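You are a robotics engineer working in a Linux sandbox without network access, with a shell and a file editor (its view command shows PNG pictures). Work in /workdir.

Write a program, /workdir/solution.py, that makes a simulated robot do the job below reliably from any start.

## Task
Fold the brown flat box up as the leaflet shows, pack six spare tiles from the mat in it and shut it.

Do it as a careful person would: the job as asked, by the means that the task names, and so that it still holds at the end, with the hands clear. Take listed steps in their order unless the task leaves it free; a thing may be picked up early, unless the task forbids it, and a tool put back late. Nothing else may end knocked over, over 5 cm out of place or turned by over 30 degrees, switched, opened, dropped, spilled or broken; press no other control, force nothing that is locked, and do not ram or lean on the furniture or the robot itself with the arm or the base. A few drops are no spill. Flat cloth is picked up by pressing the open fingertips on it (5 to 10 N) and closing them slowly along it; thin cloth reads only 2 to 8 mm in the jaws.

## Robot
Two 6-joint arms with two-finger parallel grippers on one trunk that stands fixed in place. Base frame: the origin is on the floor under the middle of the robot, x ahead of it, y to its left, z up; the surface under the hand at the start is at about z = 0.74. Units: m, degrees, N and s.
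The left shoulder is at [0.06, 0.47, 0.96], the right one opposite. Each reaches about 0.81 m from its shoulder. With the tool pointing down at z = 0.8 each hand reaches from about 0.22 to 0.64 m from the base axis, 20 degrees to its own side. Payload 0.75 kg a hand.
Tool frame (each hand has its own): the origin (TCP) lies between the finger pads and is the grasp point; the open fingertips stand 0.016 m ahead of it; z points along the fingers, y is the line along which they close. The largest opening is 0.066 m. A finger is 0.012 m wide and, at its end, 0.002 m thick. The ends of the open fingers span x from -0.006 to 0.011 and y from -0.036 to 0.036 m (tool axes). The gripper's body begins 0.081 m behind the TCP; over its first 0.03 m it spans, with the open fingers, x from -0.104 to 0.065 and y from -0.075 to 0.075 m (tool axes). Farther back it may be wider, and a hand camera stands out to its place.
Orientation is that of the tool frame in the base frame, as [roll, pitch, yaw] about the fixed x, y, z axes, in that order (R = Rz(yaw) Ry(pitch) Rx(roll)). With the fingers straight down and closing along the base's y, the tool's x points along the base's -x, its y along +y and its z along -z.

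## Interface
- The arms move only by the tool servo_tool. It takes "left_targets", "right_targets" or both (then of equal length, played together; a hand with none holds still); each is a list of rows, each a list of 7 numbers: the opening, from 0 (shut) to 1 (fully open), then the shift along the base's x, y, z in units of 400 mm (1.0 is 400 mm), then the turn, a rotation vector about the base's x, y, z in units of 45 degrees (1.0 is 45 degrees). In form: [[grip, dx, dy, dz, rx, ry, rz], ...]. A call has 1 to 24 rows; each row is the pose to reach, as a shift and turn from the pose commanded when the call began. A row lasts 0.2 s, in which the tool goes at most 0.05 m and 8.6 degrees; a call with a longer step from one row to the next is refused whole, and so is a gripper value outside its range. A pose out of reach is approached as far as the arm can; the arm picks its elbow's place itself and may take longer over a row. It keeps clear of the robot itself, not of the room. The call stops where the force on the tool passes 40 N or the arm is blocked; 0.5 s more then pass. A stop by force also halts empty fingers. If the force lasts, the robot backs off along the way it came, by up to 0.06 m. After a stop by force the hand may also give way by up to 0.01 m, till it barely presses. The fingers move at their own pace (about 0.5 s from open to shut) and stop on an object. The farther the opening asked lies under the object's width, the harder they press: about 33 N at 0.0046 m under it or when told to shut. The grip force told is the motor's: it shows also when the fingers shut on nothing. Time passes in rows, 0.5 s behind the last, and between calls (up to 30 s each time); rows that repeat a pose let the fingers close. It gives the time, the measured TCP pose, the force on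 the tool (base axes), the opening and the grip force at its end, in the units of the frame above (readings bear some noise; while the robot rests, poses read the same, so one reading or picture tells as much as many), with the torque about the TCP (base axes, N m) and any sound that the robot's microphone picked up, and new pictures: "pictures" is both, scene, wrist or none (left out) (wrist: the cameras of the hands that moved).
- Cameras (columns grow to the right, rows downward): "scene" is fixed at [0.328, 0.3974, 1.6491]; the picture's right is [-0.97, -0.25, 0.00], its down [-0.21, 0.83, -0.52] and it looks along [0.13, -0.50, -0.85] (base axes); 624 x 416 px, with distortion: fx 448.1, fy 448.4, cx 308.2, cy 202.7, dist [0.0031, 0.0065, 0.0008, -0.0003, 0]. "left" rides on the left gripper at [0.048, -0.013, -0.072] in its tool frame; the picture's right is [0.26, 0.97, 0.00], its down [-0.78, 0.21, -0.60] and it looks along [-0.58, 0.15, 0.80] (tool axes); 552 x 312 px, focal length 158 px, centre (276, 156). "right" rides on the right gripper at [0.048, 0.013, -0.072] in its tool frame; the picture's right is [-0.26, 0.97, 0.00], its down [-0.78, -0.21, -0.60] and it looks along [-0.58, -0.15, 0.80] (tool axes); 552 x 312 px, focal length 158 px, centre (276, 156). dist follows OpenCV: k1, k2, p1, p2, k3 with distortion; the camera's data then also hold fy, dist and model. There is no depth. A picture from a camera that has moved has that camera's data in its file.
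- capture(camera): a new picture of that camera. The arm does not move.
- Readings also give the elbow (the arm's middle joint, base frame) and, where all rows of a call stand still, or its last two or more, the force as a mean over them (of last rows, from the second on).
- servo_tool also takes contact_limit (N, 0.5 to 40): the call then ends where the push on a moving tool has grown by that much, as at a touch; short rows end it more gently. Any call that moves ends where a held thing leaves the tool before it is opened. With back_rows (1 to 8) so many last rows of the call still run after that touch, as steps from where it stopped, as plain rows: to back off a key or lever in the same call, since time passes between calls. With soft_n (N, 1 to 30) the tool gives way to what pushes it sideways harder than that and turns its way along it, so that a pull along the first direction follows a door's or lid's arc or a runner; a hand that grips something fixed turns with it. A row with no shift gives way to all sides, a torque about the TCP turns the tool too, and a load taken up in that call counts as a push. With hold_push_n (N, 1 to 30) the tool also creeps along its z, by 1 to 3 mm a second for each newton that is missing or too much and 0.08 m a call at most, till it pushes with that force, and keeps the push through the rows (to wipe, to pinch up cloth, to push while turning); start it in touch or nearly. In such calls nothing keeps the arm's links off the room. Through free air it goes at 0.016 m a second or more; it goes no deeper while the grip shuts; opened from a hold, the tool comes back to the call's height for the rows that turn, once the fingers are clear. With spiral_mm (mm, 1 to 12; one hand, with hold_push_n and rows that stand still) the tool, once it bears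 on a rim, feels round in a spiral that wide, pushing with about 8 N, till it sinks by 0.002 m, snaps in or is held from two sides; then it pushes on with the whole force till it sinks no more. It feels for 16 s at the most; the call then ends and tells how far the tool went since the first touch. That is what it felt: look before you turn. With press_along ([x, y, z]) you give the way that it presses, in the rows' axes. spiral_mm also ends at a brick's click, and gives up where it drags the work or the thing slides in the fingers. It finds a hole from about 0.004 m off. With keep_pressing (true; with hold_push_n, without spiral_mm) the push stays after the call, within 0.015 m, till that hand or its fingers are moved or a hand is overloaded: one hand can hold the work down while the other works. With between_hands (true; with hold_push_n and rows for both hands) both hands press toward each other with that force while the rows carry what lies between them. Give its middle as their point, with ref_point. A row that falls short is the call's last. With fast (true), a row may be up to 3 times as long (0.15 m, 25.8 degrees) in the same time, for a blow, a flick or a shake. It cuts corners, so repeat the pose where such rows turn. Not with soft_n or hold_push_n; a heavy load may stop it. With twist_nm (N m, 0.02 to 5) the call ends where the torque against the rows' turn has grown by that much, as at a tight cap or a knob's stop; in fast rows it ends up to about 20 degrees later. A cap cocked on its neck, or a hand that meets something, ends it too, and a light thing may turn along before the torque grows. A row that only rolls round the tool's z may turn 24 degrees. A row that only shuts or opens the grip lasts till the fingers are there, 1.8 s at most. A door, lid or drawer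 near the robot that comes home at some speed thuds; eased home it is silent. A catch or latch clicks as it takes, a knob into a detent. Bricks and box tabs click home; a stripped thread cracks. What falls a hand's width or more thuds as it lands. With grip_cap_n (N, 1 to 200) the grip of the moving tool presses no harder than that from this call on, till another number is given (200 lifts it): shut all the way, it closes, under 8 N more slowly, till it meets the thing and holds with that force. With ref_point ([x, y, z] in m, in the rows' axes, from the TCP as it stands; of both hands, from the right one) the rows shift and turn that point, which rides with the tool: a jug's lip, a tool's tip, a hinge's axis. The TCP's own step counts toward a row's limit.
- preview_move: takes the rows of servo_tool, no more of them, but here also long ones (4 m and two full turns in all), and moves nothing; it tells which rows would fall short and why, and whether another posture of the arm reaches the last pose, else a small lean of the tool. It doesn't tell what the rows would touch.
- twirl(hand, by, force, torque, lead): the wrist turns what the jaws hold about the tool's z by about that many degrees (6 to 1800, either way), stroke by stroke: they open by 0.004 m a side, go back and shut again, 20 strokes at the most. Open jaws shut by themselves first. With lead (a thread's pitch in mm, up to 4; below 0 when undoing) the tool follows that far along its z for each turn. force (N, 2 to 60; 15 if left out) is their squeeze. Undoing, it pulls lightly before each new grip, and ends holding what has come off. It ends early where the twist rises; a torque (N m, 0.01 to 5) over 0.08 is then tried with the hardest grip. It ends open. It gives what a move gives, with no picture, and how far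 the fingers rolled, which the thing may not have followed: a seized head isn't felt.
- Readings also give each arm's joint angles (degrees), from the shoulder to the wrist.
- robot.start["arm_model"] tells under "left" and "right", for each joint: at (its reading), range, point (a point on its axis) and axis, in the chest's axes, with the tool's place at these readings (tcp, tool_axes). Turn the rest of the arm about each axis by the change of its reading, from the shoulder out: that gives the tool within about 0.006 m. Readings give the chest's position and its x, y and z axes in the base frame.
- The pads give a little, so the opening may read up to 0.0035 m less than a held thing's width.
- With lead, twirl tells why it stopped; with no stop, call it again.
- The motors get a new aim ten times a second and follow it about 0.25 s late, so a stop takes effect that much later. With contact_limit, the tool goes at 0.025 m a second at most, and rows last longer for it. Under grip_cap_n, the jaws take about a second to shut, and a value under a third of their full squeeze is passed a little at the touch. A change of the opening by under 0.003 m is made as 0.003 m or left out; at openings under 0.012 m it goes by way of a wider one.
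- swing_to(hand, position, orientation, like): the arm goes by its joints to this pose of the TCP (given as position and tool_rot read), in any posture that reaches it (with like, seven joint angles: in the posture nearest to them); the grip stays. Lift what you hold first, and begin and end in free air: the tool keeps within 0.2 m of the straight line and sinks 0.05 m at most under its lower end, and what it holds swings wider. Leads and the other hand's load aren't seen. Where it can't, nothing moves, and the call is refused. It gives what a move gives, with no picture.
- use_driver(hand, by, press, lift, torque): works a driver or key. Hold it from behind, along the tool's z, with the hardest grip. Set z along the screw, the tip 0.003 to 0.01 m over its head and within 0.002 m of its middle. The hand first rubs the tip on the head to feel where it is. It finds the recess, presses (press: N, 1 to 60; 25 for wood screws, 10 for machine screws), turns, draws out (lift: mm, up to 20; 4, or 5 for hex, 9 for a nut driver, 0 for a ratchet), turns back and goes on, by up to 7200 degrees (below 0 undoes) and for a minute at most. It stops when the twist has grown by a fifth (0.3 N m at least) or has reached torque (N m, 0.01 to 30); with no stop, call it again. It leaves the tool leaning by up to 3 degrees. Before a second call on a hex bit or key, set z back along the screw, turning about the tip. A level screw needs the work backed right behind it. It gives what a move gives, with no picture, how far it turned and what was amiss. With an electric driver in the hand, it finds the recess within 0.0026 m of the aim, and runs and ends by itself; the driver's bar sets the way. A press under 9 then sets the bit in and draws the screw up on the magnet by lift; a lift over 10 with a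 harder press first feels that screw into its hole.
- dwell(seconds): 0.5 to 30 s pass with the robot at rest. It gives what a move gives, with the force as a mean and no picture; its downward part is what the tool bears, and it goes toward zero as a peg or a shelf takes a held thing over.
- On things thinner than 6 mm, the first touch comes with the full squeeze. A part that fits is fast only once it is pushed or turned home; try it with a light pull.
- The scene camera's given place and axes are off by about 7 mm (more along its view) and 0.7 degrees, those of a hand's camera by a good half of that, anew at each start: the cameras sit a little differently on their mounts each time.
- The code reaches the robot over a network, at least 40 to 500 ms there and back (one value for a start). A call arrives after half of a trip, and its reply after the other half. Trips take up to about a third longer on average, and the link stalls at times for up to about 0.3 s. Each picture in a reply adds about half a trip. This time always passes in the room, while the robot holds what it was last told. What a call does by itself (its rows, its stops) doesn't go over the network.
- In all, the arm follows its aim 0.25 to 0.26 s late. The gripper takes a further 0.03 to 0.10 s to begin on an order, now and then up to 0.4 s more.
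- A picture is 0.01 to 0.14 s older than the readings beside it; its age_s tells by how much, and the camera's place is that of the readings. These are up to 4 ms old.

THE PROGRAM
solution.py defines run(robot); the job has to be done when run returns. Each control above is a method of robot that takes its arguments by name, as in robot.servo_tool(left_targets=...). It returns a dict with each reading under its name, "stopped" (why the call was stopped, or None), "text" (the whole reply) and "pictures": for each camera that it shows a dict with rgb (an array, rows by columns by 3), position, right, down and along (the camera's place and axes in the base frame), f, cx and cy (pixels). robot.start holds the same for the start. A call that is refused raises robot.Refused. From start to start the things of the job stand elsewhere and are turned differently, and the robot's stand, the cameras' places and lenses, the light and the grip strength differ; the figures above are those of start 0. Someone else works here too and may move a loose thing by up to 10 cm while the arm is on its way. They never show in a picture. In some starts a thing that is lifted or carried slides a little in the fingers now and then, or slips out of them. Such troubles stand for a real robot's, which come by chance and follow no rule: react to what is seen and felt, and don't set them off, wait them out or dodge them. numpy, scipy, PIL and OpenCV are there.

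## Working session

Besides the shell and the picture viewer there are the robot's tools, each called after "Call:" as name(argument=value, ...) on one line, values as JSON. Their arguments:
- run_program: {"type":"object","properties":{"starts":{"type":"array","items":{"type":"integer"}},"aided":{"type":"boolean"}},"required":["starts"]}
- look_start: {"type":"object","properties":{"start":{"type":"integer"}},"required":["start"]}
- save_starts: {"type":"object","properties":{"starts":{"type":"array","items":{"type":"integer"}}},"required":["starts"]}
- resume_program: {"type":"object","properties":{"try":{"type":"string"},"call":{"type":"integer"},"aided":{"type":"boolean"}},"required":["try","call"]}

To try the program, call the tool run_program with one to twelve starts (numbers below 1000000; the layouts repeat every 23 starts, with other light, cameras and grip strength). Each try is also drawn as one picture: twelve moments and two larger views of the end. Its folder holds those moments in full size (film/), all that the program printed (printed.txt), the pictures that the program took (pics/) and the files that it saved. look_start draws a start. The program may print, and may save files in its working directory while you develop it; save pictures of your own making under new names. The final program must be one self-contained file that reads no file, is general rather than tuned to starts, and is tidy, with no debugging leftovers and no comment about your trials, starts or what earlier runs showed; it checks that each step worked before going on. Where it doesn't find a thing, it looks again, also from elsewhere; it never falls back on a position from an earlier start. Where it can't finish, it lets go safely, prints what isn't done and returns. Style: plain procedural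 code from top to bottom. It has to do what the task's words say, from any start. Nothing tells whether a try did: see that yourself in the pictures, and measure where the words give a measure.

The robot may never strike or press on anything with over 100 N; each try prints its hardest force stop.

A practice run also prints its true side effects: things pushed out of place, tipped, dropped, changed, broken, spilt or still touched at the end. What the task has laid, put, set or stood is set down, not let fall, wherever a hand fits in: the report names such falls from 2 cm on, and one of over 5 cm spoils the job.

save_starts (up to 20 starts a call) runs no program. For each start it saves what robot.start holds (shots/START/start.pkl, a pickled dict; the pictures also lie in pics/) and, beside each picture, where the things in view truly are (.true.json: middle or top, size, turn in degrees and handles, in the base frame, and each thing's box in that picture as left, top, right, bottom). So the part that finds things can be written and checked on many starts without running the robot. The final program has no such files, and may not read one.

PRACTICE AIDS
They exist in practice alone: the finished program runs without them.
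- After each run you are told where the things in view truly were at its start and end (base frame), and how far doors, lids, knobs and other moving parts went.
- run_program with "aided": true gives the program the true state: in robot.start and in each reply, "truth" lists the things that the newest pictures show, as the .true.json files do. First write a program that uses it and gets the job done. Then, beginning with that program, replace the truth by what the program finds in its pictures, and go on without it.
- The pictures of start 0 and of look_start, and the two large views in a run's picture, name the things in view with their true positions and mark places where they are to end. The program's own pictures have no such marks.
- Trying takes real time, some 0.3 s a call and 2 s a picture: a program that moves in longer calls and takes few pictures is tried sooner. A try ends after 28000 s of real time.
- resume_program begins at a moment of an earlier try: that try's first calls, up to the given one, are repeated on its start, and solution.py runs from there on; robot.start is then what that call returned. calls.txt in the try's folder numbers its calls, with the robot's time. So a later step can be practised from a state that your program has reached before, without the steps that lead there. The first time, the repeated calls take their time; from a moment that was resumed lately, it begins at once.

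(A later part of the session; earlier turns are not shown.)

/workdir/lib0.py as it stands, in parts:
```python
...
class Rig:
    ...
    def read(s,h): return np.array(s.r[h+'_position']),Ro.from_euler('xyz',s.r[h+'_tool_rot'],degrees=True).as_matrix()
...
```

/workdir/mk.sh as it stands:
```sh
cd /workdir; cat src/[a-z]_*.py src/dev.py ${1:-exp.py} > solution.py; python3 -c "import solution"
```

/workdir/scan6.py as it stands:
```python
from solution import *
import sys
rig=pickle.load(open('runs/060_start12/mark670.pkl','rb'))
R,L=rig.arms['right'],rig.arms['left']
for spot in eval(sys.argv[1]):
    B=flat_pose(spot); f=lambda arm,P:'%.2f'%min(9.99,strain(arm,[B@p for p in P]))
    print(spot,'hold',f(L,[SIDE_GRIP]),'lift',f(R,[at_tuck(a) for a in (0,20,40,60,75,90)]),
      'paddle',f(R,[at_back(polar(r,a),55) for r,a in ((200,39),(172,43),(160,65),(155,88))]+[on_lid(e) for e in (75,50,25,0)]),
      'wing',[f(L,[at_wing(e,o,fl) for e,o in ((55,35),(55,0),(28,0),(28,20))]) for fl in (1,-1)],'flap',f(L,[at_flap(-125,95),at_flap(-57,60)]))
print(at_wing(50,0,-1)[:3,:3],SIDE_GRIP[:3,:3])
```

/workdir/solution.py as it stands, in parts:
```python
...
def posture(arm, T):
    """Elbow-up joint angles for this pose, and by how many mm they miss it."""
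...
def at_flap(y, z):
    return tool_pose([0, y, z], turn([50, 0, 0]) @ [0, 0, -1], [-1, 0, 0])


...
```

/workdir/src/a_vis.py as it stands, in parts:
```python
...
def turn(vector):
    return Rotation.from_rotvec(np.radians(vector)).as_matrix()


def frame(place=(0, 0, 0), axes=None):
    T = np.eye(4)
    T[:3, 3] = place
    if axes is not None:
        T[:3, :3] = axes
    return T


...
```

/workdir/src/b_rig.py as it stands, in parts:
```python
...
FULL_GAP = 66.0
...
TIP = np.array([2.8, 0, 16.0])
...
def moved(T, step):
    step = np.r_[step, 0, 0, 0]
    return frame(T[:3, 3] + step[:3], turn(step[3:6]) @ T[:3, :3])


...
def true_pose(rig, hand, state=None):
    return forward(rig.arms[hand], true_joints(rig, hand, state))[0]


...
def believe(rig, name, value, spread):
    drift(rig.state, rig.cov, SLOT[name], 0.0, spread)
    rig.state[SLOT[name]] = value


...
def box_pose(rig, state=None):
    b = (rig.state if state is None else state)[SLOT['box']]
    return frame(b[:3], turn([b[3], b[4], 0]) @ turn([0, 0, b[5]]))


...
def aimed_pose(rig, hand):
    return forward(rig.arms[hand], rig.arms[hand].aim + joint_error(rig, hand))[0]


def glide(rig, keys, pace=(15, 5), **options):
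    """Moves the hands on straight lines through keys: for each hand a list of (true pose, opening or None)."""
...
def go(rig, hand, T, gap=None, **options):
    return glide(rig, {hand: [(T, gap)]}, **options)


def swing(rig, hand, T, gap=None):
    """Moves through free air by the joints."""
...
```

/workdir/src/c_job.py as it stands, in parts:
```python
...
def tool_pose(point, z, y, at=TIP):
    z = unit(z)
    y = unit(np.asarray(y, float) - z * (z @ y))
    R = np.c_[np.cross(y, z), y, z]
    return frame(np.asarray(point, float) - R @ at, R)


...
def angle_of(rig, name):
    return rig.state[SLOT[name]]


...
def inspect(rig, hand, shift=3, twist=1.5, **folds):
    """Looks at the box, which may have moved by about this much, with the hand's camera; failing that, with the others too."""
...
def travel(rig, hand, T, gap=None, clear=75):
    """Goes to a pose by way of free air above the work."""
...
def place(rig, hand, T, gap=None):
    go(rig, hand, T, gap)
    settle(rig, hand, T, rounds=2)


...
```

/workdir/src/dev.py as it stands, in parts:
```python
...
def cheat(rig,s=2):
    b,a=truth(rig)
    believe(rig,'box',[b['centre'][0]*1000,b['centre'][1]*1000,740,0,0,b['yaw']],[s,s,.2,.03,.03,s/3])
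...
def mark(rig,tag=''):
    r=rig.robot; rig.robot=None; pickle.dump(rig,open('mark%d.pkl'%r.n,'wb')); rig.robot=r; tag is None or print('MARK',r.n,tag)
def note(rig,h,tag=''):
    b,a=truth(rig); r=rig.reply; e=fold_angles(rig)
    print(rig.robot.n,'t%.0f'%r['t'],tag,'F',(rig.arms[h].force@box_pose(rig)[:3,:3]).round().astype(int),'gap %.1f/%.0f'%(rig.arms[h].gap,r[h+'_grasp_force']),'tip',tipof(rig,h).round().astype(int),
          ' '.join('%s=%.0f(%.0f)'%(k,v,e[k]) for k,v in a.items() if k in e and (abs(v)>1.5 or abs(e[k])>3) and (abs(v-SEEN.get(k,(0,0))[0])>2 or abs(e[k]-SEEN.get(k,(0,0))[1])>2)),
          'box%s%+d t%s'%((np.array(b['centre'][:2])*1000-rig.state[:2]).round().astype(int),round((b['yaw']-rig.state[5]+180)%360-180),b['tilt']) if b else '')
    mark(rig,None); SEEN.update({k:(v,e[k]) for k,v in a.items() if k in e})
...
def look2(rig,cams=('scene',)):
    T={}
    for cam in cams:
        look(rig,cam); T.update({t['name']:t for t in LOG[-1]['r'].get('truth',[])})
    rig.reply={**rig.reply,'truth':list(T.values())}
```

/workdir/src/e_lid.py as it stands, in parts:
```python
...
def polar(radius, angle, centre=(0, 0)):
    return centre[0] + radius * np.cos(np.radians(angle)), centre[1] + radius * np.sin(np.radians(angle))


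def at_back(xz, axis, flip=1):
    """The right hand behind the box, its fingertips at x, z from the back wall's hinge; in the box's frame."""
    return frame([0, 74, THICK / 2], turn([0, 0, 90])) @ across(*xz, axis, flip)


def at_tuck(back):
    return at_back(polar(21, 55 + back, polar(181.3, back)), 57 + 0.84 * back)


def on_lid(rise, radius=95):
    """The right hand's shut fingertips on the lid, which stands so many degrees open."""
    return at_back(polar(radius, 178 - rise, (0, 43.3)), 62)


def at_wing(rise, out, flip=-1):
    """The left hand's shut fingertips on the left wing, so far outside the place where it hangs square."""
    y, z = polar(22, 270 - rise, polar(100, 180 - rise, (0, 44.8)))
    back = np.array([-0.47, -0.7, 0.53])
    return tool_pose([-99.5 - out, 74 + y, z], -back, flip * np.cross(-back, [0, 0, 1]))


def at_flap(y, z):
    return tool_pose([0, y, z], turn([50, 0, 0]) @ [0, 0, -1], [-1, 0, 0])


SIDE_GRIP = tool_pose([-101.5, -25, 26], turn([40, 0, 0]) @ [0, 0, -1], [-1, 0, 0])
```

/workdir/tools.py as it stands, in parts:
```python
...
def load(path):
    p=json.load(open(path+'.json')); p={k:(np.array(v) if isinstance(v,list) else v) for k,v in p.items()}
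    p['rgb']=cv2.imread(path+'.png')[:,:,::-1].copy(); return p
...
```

```bash
cd /workdir && python3 - <<'E'
s=open('src/e_lid.py').read()
a=s.index('def at_wing');b=s.index('def at_flap')
s=s[:a]+'''def at_wing(rise, angle):
    """The left hand's shut fingertips on the left wing as it stands at this angle."""
    out, deep = polar(22, angle - 6)
    y, z = polar(deep, 270 - rise, polar(98, 180 - rise, (74, 44.8)))
    back = np.array([-0.47, -0.7, 0.53])
    return tool_pose([-96.9 - out, y, z], -back, np.cross(back, [0, 0, 1]))


'''+s[b:]
s+='''

def raise_back(rig):
    """While the left hand holds a side, the right lifts the lid by its flap till the back wall has its crease."""
    B = lambda: box_pose(rig)
    travel(rig, 'right', moved(B() @ at_tuck(0), [0, 0, 60]), FULL_GAP)
    inspect(rig, 'right', tuck=3)
    travel(rig, 'left', moved(B() @ SIDE_GRIP, [0, 0, 55]), 50)
    inspect(rig, 'left')
    place(rig, 'left', B() @ SIDE_GRIP)
    glide(rig, {'left': [(B() @ SIDE_GRIP, gap) for gap in (35, 20, 0)]}, rest=2, grip_cap_n=30)
    go(rig, 'left', true_pose(rig, 'left'), push={'left': ([0, 0, -9], TIP)}, rest=1)
    note(rig, 'left', 'held')
    inspect(rig, 'right')
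    place(rig, 'right', B() @ at_tuck(0) @ frame([0, 0, -25]), 30)
    place(rig, 'right', B() @ at_tuck(0))
    glide(rig, {'right': [(B() @ at_tuck(0), gap) for gap in (20, 10, 0)]}, rest=2, grip_cap_n=12)
    note(rig, 'right', 'pinch')
    glide(rig, {'right': [(B() @ at_tuck(back), 0) for back in range(10, 90, 11)]}, pace=(10, 4))
    look2(rig, ['left', 'right']); note(rig, 'right', 'lifted')
    glide(rig, {'right': [(B() @ at_tuck(back), gap) for back, gap in ((76, 0), (65, 0), (54, 0), (43, 0), (43, 20), (43, 40))]}, pace=(10, 4), rest=2)
    go(rig, 'right', B() @ at_tuck(43) @ frame([0, 0, -40]))
    believe(rig, 'back', 43, 5)
    inspect(rig, 'right', 3, 1, lid=4, tuck=4)
    note(rig, 'right', 'rest')
'''
open('src/e_lid.py','w').write(s)
E
cat > exp.py <<'E'
RESUME=('060',670)
def experiment(rig):
    cheat(rig); h='right'
    raise_back(rig); mark(rig,'back')
    B=lambda: box_pose(rig); b=angle_of(rig,'back')
    glide(rig,{h:[(B()@at_back(polar(245,b),75),0),(B()@at_back(polar(215,b-10),55),0),(B()@at_back(polar(172,b-6),55),0)]},pace=(10,4)); look2(rig,('right',)); note(rig,h,'under')
    glide(rig,{h:[(B()@at_back(polar(r,a),55),0) for r,a in ((165,55),(158,70),(155,88))]},pace=(8,4)); look2(rig,('left','right')); note(rig,h,'up')
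    go(rig,h,B()@on_lid(72,105),pace=(8,4)); look2(rig,('left','right')); note(rig,h,'e72')
    go(rig,'left',true_pose(rig,'left'),40,rest=3)
    go(rig,'left',aimed_pose(rig,'left')@frame([0,0,-60])); look2(rig,('left','right')); note(rig,h,'left off')
    swing(rig,'left',moved(B()@at_wing(52,20),B()[:3,:3]@[-25,-25,10]),0)
    go(rig,h,B()@on_lid(52,100),pace=(8,4))
    believe(rig,'back',90,1); believe(rig,'lid',38,5); inspect(rig,'left',5,2); look2(rig,('left','right')); note(rig,h,'e52')
    place(rig,'left',B()@at_wing(52,20))
    glide(rig,{'left':[(B()@at_wing(52,a),0) for a in (40,60,80,95)]},pace=(5,4),rest=1); look2(rig,('left','right')); note(rig,'left','wing in')
    for e in (44,36,26):
        glide(rig,{'left':[(B()@at_wing(e,95),0)],h:[(B()@on_lid(e),0)]},pace=(4,4),rest=1); look2(rig,('left','right')); note(rig,'left','e%d'%e)
    go(rig,'left',moved(aimed_pose(rig,'left'),B()[:3,:3]@[-25,-40,15])); look2(rig,('left','right','scene')); note(rig,h,'left away')
E
sh mk.sh
```

```text
(no output)
```

Call:
resume_program(try="060_start12", call=670, aided=true)

```text
start 12: the program ran to its end; ended at 1326 s after 58 calls; force stops 0; side effects: tile box front is still touched; tile box lid is still touched; picture: runs/061_start12/film.png
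truly, at the start (base frame, m): brown flat box middle [0.406, -0.203, 0.741], turned -130.0 degrees; spare tile middle [0.325, 0.159, 0.757], turned -80.0 degrees; brown flat box inside top [0.408, -0.204, 0.743], turned -130.0 degrees; spare tile middle [0.494, 0.175, 0.757], turned -87.0 degrees; spare tile middle [0.333, 0.075, 0.757], turned -90.0 degrees; spare tile middle [0.418, 0.083, 0.757], turned -77.0 degrees; spare tile middle [0.41, 0.167, 0.757], turned -82.0 degrees; spare tile middle [0.502, 0.092, 0.757], turned -89.0 degrees; brown flat box front wall middle [0.333, -0.141, 0.741], turned to -0.0 degrees (shut 90.0, open 0.0); mat middle [0.414, 0.125, 0.744], turned -84.0 degrees; brown flat box wall top middle [0.314, -0.125, 0.741], turned to -0.0 degrees (shut 90.0, open 0.0); brown flat box inner wall middle [0.295, -0.11, 0.741], turned to 0.0 degrees (shut 90.0, open 0.0); brown flat box right front ear middle [0.252, -0.234, 0.741], turned to -0.0 degrees (shut 90.0, open 0.0); brown flat box left front ear middle [0.41, -0.046, 0.741], turned to -0.0 degrees (shut 90.0, open 0.0); brown flat box right side middle [0.327, -0.297, 0.741], turned to 0.0 degrees (shut 90.0, open 0.0); brown flat box left side middle [0.485, -0.109, 0.741], turned to 0.0 degrees (shut 90.0, open 0.0)
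truly, at the end (base frame, m): brown flat box middle [0.302, -0.119, 0.741], turned -145.0 degrees; spare tile middle [0.247, -0.139, 0.752], turned -145.0 degrees; brown flat box inside top [0.303, -0.12, 0.743], turned -145.0 degrees; spare tile middle [0.292, -0.105, 0.752], turned -145.0 degrees; spare tile middle [0.338, -0.077, 0.752], turned -144.0 degrees; brown flat box lid middle [0.323, -0.149, 0.843], turned to 31.6 degrees (shut 90.0, open 0.0); brown flat box left lid wing middle [0.408, -0.077, 0.84], turned to 34.4 degrees (shut 90.0, open 0.0); brown flat box left side middle [0.385, -0.06, 0.763], turned to 89.5 degrees (shut 90.0, open 0.0); brown flat box back wall middle [0.345, -0.179, 0.763], turned to 90.6 degrees (shut 90.0, open 0.0); brown flat box lid flap middle [0.293, -0.106, 0.908], turned to 35.9 degrees (shut 90.0, open 0.0); brown flat box right lid wing middle [0.234, -0.193, 0.837], turned to 85.4 degrees (shut 90.0, open 0.0); brown flat box left back ear middle [0.406, -0.131, 0.763], turned to 90.1 degrees (shut 90.0, open 0.0); brown flat box right back ear middle [0.28, -0.221, 0.763], turned to 90.1 degrees (shut 90.0, open 0.0); brown flat box wall top middle [0.261, -0.061, 0.785], turned to 90.0 degrees (shut 90.0, open 0.0); brown flat box right side middle [0.219, -0.178, 0.763], turned to 89.4 degrees (shut 90.0, open 0.0); brown flat box inner wall middle [0.263, -0.064, 0.763], turned to 89.0 degrees (shut 90.0, open 0.0)
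truly, parts that move: brown flat box front wall turns from 90 (shut) to 0 (open) degrees: -0 at the start, -0 to 89.3 on the way, 89.3 at the end; brown flat box wall top turns from 90 (shut) to 0 (open) degrees: -0 at the start, -0 to 90.1 on the way, 90 at the end; brown flat box inner wall turns from 90 (shut) to 0 (open) degrees: 0 at the start, 0 to 90.2 on the way, 89 at the end; brown flat box right front ear turns from 90 (shut) to 0 (open) degrees: -0 at the start, -0 to -0 on the way, -0 at the end; brown flat box left front ear turns from 90 (shut) to 0 (open) degrees: -0 at the start, -0 to -0 on the way, -0 at the end; brown flat box right side turns from 90 (shut) to 0 (open) degrees: 0 at the start, 0 to 89.5 on the way, 89.4 at the end; brown flat box left side turns from 90 (shut) to 0 (open) degrees: 0 at the start, 0 to 89.5 on the way, 89.5 at the end; brown flat box left lid wing turns from 90 (shut) to 0 (open) degrees: 44.3 at the start, 25.1 to 44.3 on the way, 34.4 at the end
680 t1254 held F [-2  1 12] gap 1.8/33 tip [-100  -25   26] sideL=90(90) tuck=36(37) inner=90(90) rim=89(90) front=89(90) bearL=83(83) wingR=85(86) wingL=44(44) box[ 0 -1]-1 t0
685 t1262 pinch F [-1 -1  1] gap 2.4/14 tip [ -2 264  19] tuck=53(37) box[1 1]+0 t0
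689 t1270 lifted F [1 1 0] gap 2.1/14 tip [ -3  68 195] tuck=39(37) lid=11(0) bearL=89(83) back=80(0) bearR=89(84) box[0 1]-1 t0
692 t1278 rest F [ 0 -1 -3] gap 40.2/0 tip [  0 202 184] tuck=36(39) bearL=84(83) back=33(35) box[0 0]+0 t0
MARK 692 back
694 t1283 under F [-4  5 -2] gap 0.0/7 tip [ -1 226  80]  box[0 0]+0 t0
698 t1290 up F [-4  3 -2] gap 0.0/6 tip [  0  81 154] lid=7(-1) bearL=89(83) back=83(35) box[0 0]+0 t0
701 t1293 e72 F [-5  4  1] gap 0.0/6 tip [  0  48 146] lid=15(-1) back=91(35) box[0 0]+0 t0
705 t1297 left off F [-3  3 -1] gap 0.0/6 tip [  1  47 145] lid=10(-1) box[-8  7]+0 t0
   FIX 708 lid 8 38
   FIX box 708
710 t1304 e52 F [0 1 2] gap 0.0/7 tip [ -1  66 126] lid=8(8) back=90(90) sideR=89(89) box[0 0]+0 t0
715 t1311 wing in F [-1  6 -2] gap 0.0/26 tip [-98  -5 109]  box[0 0]+0 t0
718 t1316 e44 F [-1  4 -2] gap 0.0/26 tip [-97 -12  98] wingL=40(44) box[-32  43]-1 t0
721 t1318 e36 F [1 0 2] gap 0.0/26 tip [-99 -19  85] lid=16(8) wingL=36(44) box[-32  43]+0 t0
724 t1322 e26 F [-1 -1  1] gap 0.0/25 tip [-101  -25   67] lid=30(8) wingL=25(44) box[-32  43]-1 t0
728 t1324 left away F [-1  3  4] gap 0.0/7 tip [-2 -7 90] wingL=34(44) box[-32  43]-1 t0
MARK 728 end
```

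```bash
cd /workdir
python3 - <<'E'
s=open('src/e_lid.py').read()
s=s.replace("-back, np.cross(back, [0, 0, 1]))","-back, np.cross([0, 0, 1], back))").replace("@ [0, 0, -1], [-1, 0, 0])","@ [0, 0, -1], [1, 0, 0])")
open('src/e_lid.py','w').write(s)
E
cat > exp.py <<'E'
RESUME=('060',670)
def experiment(rig):
    cheat(rig); h='right'
    raise_back(rig); mark(rig,'back')
    B=lambda: box_pose(rig); b=angle_of(rig,'back')
    glide(rig,{h:[(B()@at_back(polar(245,b),75),0),(B()@at_back(polar(215,b-10),55),0),(B()@at_back(polar(172,b-6),55),0)]},pace=(10,4))
    glide(rig,{h:[(B()@at_back(polar(r,a),55),0) for r,a in ((165,55),(158,70),(155,88))]+[(B()@on_lid(e,105),0) for e in (75,62)]},pace=(8,4)); look2(rig,('left','right')); note(rig,h,'e62')
    go(rig,h,B()@on_lid(47,105),pace=(8,4)); look2(rig,('left','right')); note(rig,h,'e47')
    go(rig,'left',true_pose(rig,'left'),30,rest=3)
    go(rig,'left',aimed_pose(rig,'left')@frame([0,0,-60])); look2(rig,('left','right')); note(rig,h,'left off')
    go(rig,'left',moved(B()@at_wing(48,20),B()[:3,:3]@[-30,-25,0]),0)
    believe(rig,'back',90,1); believe(rig,'lid',42,4); inspect(rig,'left',5,2); look2(rig,('left','right')); note(rig,h,'e48')
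    place(rig,'left',B()@at_wing(48,20))
    glide(rig,{'left':[(B()@at_wing(48,a),0) for a in (40,60,80,95)]},pace=(5,4),rest=1); look2(rig,('left','right')); note(rig,'left','wing in')
    for e in (41,34,26):
        glide(rig,{'left':[(B()@at_wing(e,95),0)],h:[(B()@on_lid(e,105),0)]},pace=(4,4),rest=1); look2(rig,('left','right')); note(rig,'left','e%d'%e)
    go(rig,'left',moved(aimed_pose(rig,'left'),B()[:3,:3]@[-25,-40,15])); look2(rig,('left','right','scene')); note(rig,h,'left away')
E
sh mk.sh; python3 scan6.py "[(368,-195,216),(360,-170,216)]"
```

```text
Traceback (most recent call last):
  File "/workdir/scan6.py", line 9, in <module>
    'wing',[f(L,[at_wing(e,o,fl) for e,o in ((55,35),(55,0),(28,0),(28,20))]) for fl in (1,-1)],'flap',f(L,[at_flap(-125,95),at_flap(-57,60)]))
                 ~~~~~~~^^^^^^^^
TypeError: at_wing() takes 2 positional arguments but 3 were given
```

Call:
resume_program(try="060_start12", call=670, aided=true)

```text
start 12: the program ran to its end; ended at 1303 s after 35 calls; force stops 0; side effects: tile box lid is still touched; picture: runs/062_start12/film.png
truly, at the start (base frame, m): brown flat box middle [0.406, -0.203, 0.741], turned -130.0 degrees; spare tile middle [0.325, 0.159, 0.757], turned -80.0 degrees; brown flat box inside top [0.408, -0.204, 0.743], turned -130.0 degrees; spare tile middle [0.494, 0.175, 0.757], turned -87.0 degrees; spare tile middle [0.333, 0.075, 0.757], turned -90.0 degrees; spare tile middle [0.418, 0.083, 0.757], turned -77.0 degrees; spare tile middle [0.41, 0.167, 0.757], turned -82.0 degrees; spare tile middle [0.502, 0.092, 0.757], turned -89.0 degrees; brown flat box front wall middle [0.333, -0.141, 0.741], turned to -0.0 degrees (shut 90.0, open 0.0);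 mat middle [0.414, 0.125, 0.744], turned -84.0 degrees; brown flat box wall top middle [0.314, -0.125, 0.741], turned to -0.0 degrees (shut 90.0, open 0.0); brown flat box inner wall middle [0.295, -0.11, 0.741], turned to 0.0 degrees (shut 90.0, open 0.0); brown flat box right front ear middle [0.252, -0.234, 0.741], turned to -0.0 degrees (shut 90.0, open 0.0); brown flat box left front ear middle [0.41, -0.046, 0.741], turned to -0.0 degrees (shut 90.0, open 0.0); brown flat box right side middle [0.327, -0.297, 0.741], turned to 0.0 degrees (shut 90.0, open 0.0); brown flat box left side middle [0.485, -0.109, 0.741], turned to 0.0 degrees (shut 90.0, open 0.0)
truly, at the end (base frame, m): brown flat box middle [0.365, -0.192, 0.741], turned -143.0 degrees; spare tile middle [0.31, -0.214, 0.752], turned -143.0 degrees; brown flat box inside top [0.366, -0.194, 0.743], turned -143.0 degrees; spare tile middle [0.353, -0.179, 0.752], turned -143.0 degrees; spare tile middle [0.401, -0.146, 0.752], turned -144.0 degrees; spare tile middle [0.41, 0.167, 0.757], turned -82.0 degrees; spare tile middle [0.502, 0.092, 0.757], turned -89.0 degrees; brown flat box lid middle [0.383, -0.216, 0.838], turned to 39.1 degrees (shut 90.0, open 0.0); brown flat box lid flap middle [0.346, -0.167, 0.895], turned to 35.9 degrees (shut 90.0, open 0.0); brown flat box left side middle [0.446, -0.131, 0.763], turned to 89.1 degrees (shut 90.0, open 0.0); brown flat box wall top middle [0.322, -0.136, 0.785], turned to 89.5 degrees (shut 90.0, open 0.0); brown flat box right lid wing middle [0.296, -0.264, 0.83], turned to 85.4 degrees (shut 90.0, open 0.0); brown flat box inner wall middle [0.324, -0.139, 0.763], turned to 89.6 degrees (shut 90.0, open 0.0); brown flat box front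 wall middle [0.32, -0.133, 0.763], turned to 89.3 degrees (shut 90.0, open 0.0); brown flat box back wall middle [0.41, -0.251, 0.763], turned to 90.6 degrees (shut 90.0, open 0.0); brown flat box left back ear middle [0.469, -0.202, 0.763], turned to 90.0 degrees (shut 90.0, open 0.0)
truly, parts that move: brown flat box front wall turns from 90 (shut) to 0 (open) degrees: -0 at the start, -0 to 89.3 on the way, 89.3 at the end; brown flat box wall top turns from 90 (shut) to 0 (open) degrees: -0 at the start, -0 to 89.5 on the way, 89.5 at the end; brown flat box inner wall turns from 90 (shut) to 0 (open) degrees: 0 at the start, 0 to 90.2 on the way, 89.6 at the end; brown flat box right front ear turns from 90 (shut) to 0 (open) degrees: -0 at the start, -0 to -0 on the way, -0 at the end; brown flat box left front ear turns from 90 (shut) to 0 (open) degrees: -0 at the start, -0 to 89.5 on the way, 89.5 at the end; brown flat box right side turns from 90 (shut) to 0 (open) degrees: 0 at the start, 0 to 89.4 on the way, 89.4 at the end; brown flat box left side turns from 90 (shut) to 0 (open) degrees: 0 at the start, 0 to 89.2 on the way, 89.1 at the end; brown flat box left back ear turns from 90 (shut) to 0 (open) degrees: 82.7 at the start, 82.7 to 90 on the way, 90 at the end
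682 t1258 held F [ 1  4 13] gap 1.8/34 tip [-102  -26   25] sideL=89(90) tuck=36(38) inner=90(90) rim=89(90) front=89(90) bearL=83(83) wingR=85(85) box[1 1]+0 t0
686 t1265 pinch F [ 2 -4  1] gap 2.1/14 tip [ -1 263  17] tuck=54(38) box[0 1]+0 t0
690 t1273 lifted F [ 2  3 -1] gap 2.1/15 tip [ -2  69 195] tuck=39(38) fearL=90(90) lid=11(0) bearL=89(83) box[0 1]+0 t0
693 t1281 rest F [ 0  1 -2] gap 40.2/0 tip [  2 202 185] tuck=36(40) bearL=84(83) box[-2  0]+0 t0
MARK 693 back
698 t1294 e62 F [-4  4  0] gap 0.0/7 tip [ -1  31 139] lid=24(-2) wingL=44(44) box[-2  0]+0 t0
701 t1297 e47 F [1 2 2] gap 0.0/7 tip [ -1   7 125] lid=40(-2) box[-2  0]+0 t0
705 t1301 left off F [-1  1  3] gap 0.0/7 tip [  0   6 123]  box[-7  1]+1 t0
UNFINISHED the left hand cannot reach the work
MARK 705 end
```

```bash
cd /workdir && python3 - <<'E'
import pickle
from solution import *
rig=pickle.load(open('runs/062_start12/mark705.pkl','rb'))
L=rig.arms['left']; B=box_pose(rig); print(L.q)
for T in (SIDE_GRIP, moved(at_wing(48,20),[-30,-25,0]), at_wing(48,20), at_wing(48,95), at_wing(26,95), at_flap(-125,95),at_flap(-57,60)):
    print(posture(L,B@T), T[:3,0])
E
```

```text
[  59.4   46.    73.6  -10.3   19.3 -169.6]
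(array([  57.7,   58.7,   58.1,   -6.1,   23.3, -171.5]), np.float64(0.0009103385302458156)) [-0.   0.8  0.6]
(array([42.2, 55.4, 57.1, 66.4, 41.3, 91.7]), np.float64(0.0068908946865662846)) [0.3 0.4 0.8]
(array([ 45.7,  60.6,  46.5,  60.4,  40.8, 101.1]), np.float64(0.00011327822464639004)) [0.3 0.4 0.8]
(array([47.6, 57.6, 54.9, 66. , 36.8, 94.8]), np.float64(2.3503733839230365e-05)) [0.3 0.4 0.8]
(array([47.4, 57.9, 61.7, 75.4, 34.6, 83.2]), np.float64(0.000824338203750512)) [0.3 0.4 0.8]
(array([ 71.8,  35.7,  95.4, -89. ,  13.6, -79.4]), np.float64(0.0002013884975278216)) [-0.   0.6  0.8]
(array([  69.5,   49.9,   74.8,  -62.4,   13.4, -108.1]), np.float64(7.55339254905471e-06)) [-0.   0.6  0.8]
```

```bash
cd /workdir && python3 - <<'E'
s=open('src/e_lid.py').read()
s=s.replace("-back, np.cross([0, 0, 1], back))","-back, np.cross(back, [0, 0, 1]))").replace("turn([50, 0, 0]) @ [0, 0, -1], [1, 0, 0])","turn([50, 0, 0]) @ [0, 0, -1], [-1, 0, 0])")
open('src/e_lid.py','w').write(s)
E
cat > exp.py <<'E'
RESUME=('062',705)
def experiment(rig):
    h='right'; B=lambda: box_pose(rig)
    believe(rig,'back',90.5,.5); believe(rig,'lid',40,3); inspect(rig,'left',5,2); note(rig,h,'seen')
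    go(rig,'left',moved(aimed_pose(rig,'left'),B()[:3,:3]@[-45,-25,0]),0)
    swing(rig,'left',moved(B()@at_wing(49,20),B()[:3,:3]@[-35,-30,0]),0)
    inspect(rig,'left',1,.5); look2(rig,('left','right')); note(rig,h,'e48')
    place(rig,'left',B()@at_wing(49,20))
    glide(rig,{'left':[(B()@at_wing(49,a),0) for a in (40,60,80,95)]},pace=(5,4),rest=1); look2(rig,('left','right')); note(rig,'left','wing in')
    for e in (41,34,26):
        glide(rig,{'left':[(B()@at_wing(e+2,95),0)],h:[(B()@on_lid(e,105),0)]},pace=(4,4),rest=1); look2(rig,('left','right')); note(rig,'left','e%d'%e)
    go(rig,'left',moved(aimed_pose(rig,'left'),B()[:3,:3]@[-25,-40,15])); look2(rig,('left','right','scene')); note(rig,h,'left away')
E
sh mk.sh
```

```text
(no output)
```

Call:
resume_program(try="062_start12", call=705, aided=true)

```text
start 12: the program ran to its end; ended at 1303 s after 1 calls; force stops 0; side effects: tile box lid is still touched; picture: runs/063_start12/film.png
truly, at the start (base frame, m): brown flat box middle [0.406, -0.203, 0.741], turned -130.0 degrees; spare tile middle [0.325, 0.159, 0.757], turned -80.0 degrees; brown flat box inside top [0.408, -0.204, 0.743], turned -130.0 degrees; spare tile middle [0.494, 0.175, 0.757], turned -87.0 degrees; spare tile middle [0.333, 0.075, 0.757], turned -90.0 degrees; spare tile middle [0.418, 0.083, 0.757], turned -77.0 degrees; spare tile middle [0.41, 0.167, 0.757], turned -82.0 degrees; spare tile middle [0.502, 0.092, 0.757], turned -89.0 degrees; brown flat box front wall middle [0.333, -0.141, 0.741], turned to -0.0 degrees (shut 90.0, open 0.0); mat middle [0.414, 0.125, 0.744], turned -84.0 degrees; brown flat box wall top middle [0.314, -0.125, 0.741], turned to -0.0 degrees (shut 90.0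, open 0.0); brown flat box inner wall middle [0.295, -0.11, 0.741], turned to 0.0 degrees (shut 90.0, open 0.0); brown flat box right front ear middle [0.252, -0.234, 0.741], turned to -0.0 degrees (shut 90.0, open 0.0); brown flat box left front ear middle [0.41, -0.046, 0.741], turned to -0.0 degrees (shut 90.0, open 0.0); brown flat box right side middle [0.327, -0.297, 0.741], turned to 0.0 degrees (shut 90.0, open 0.0); brown flat box left side middle [0.485, -0.109, 0.741], turned to 0.0 degrees (shut 90.0, open 0.0)
truly, at the end (base frame, m): brown flat box middle [0.365, -0.192, 0.741], turned -143.0 degrees; spare tile middle [0.31, -0.214, 0.752], turned -143.0 degrees; brown flat box inside top [0.366, -0.194, 0.743], turned -143.0 degrees; spare tile middle [0.353, -0.179, 0.752], turned -143.0 degrees; spare tile middle [0.401, -0.146, 0.752], turned -144.0 degrees; spare tile middle [0.41, 0.167, 0.757], turned -82.0 degrees; spare tile middle [0.502, 0.092, 0.757], turned -89.0 degrees; brown flat box lid middle [0.383, -0.216, 0.838], turned to 39.1 degrees (shut 90.0, open 0.0); brown flat box lid flap middle [0.346, -0.167, 0.895], turned to 35.9 degrees (shut 90.0, open 0.0); brown flat box left side middle [0.446, -0.131, 0.763], turned to 89.1 degrees (shut 90.0, open 0.0); brown flat box wall top middle [0.322, -0.136, 0.785], turned to 89.5 degrees (shut 90.0, open 0.0); brown flat box right lid wing middle [0.296, -0.264, 0.829], turned to 85.4 degrees (shut 90.0, open 0.0); brown flat box inner wall middle [0.324, -0.139, 0.763], turned to 89.6 degrees (shut 90.0, open 0.0); brown flat box front wall middle [0.32, -0.133, 0.763], turned to 89.3 degrees (shut 90.0, open 0.0); brown flat box back wall middle [0.41, -0.251, 0.763], turned to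 90.6 degrees (shut 90.0, open 0.0); brown flat box left back ear middle [0.469, -0.202, 0.763], turned to 90.0 degrees (shut 90.0, open 0.0)
truly, parts that move: brown flat box front wall turns from 90 (shut) to 0 (open) degrees: -0 at the start, -0 to 89.3 on the way, 89.3 at the end; brown flat box wall top turns from 90 (shut) to 0 (open) degrees: -0 at the start, -0 to 89.5 on the way, 89.5 at the end; brown flat box inner wall turns from 90 (shut) to 0 (open) degrees: 0 at the start, 0 to 90.2 on the way, 89.6 at the end; brown flat box right front ear turns from 90 (shut) to 0 (open) degrees: -0 at the start, -0 to -0 on the way, -0 at the end; brown flat box left front ear turns from 90 (shut) to 0 (open) degrees: -0 at the start, -0 to -0 on the way, -0 at the end; brown flat box right side turns from 90 (shut) to 0 (open) degrees: 0 at the start, 0 to 89.4 on the way, 89.4 at the end; brown flat box left side turns from 90 (shut) to 0 (open) degrees: 0 at the start, 0 to 89.2 on the way, 89.1 at the end; brown flat box left back ear turns from 90 (shut) to 0 (open) degrees: 82.7 at the start, 82.7 to 90.1 on the way, 90 at the end
706 t1301 seen F [-1  1  3] gap 0.0/7 tip [ -6   9 123] lid=39(43) tuck=36(40) wingL=44(44) sideL=89(90) rim=90(90) wingR=85(86) inner=90(90) front=89(90) box[0 3]+0 t0
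UNFINISHED the left hand cannot reach the work
MARK 706 end
```

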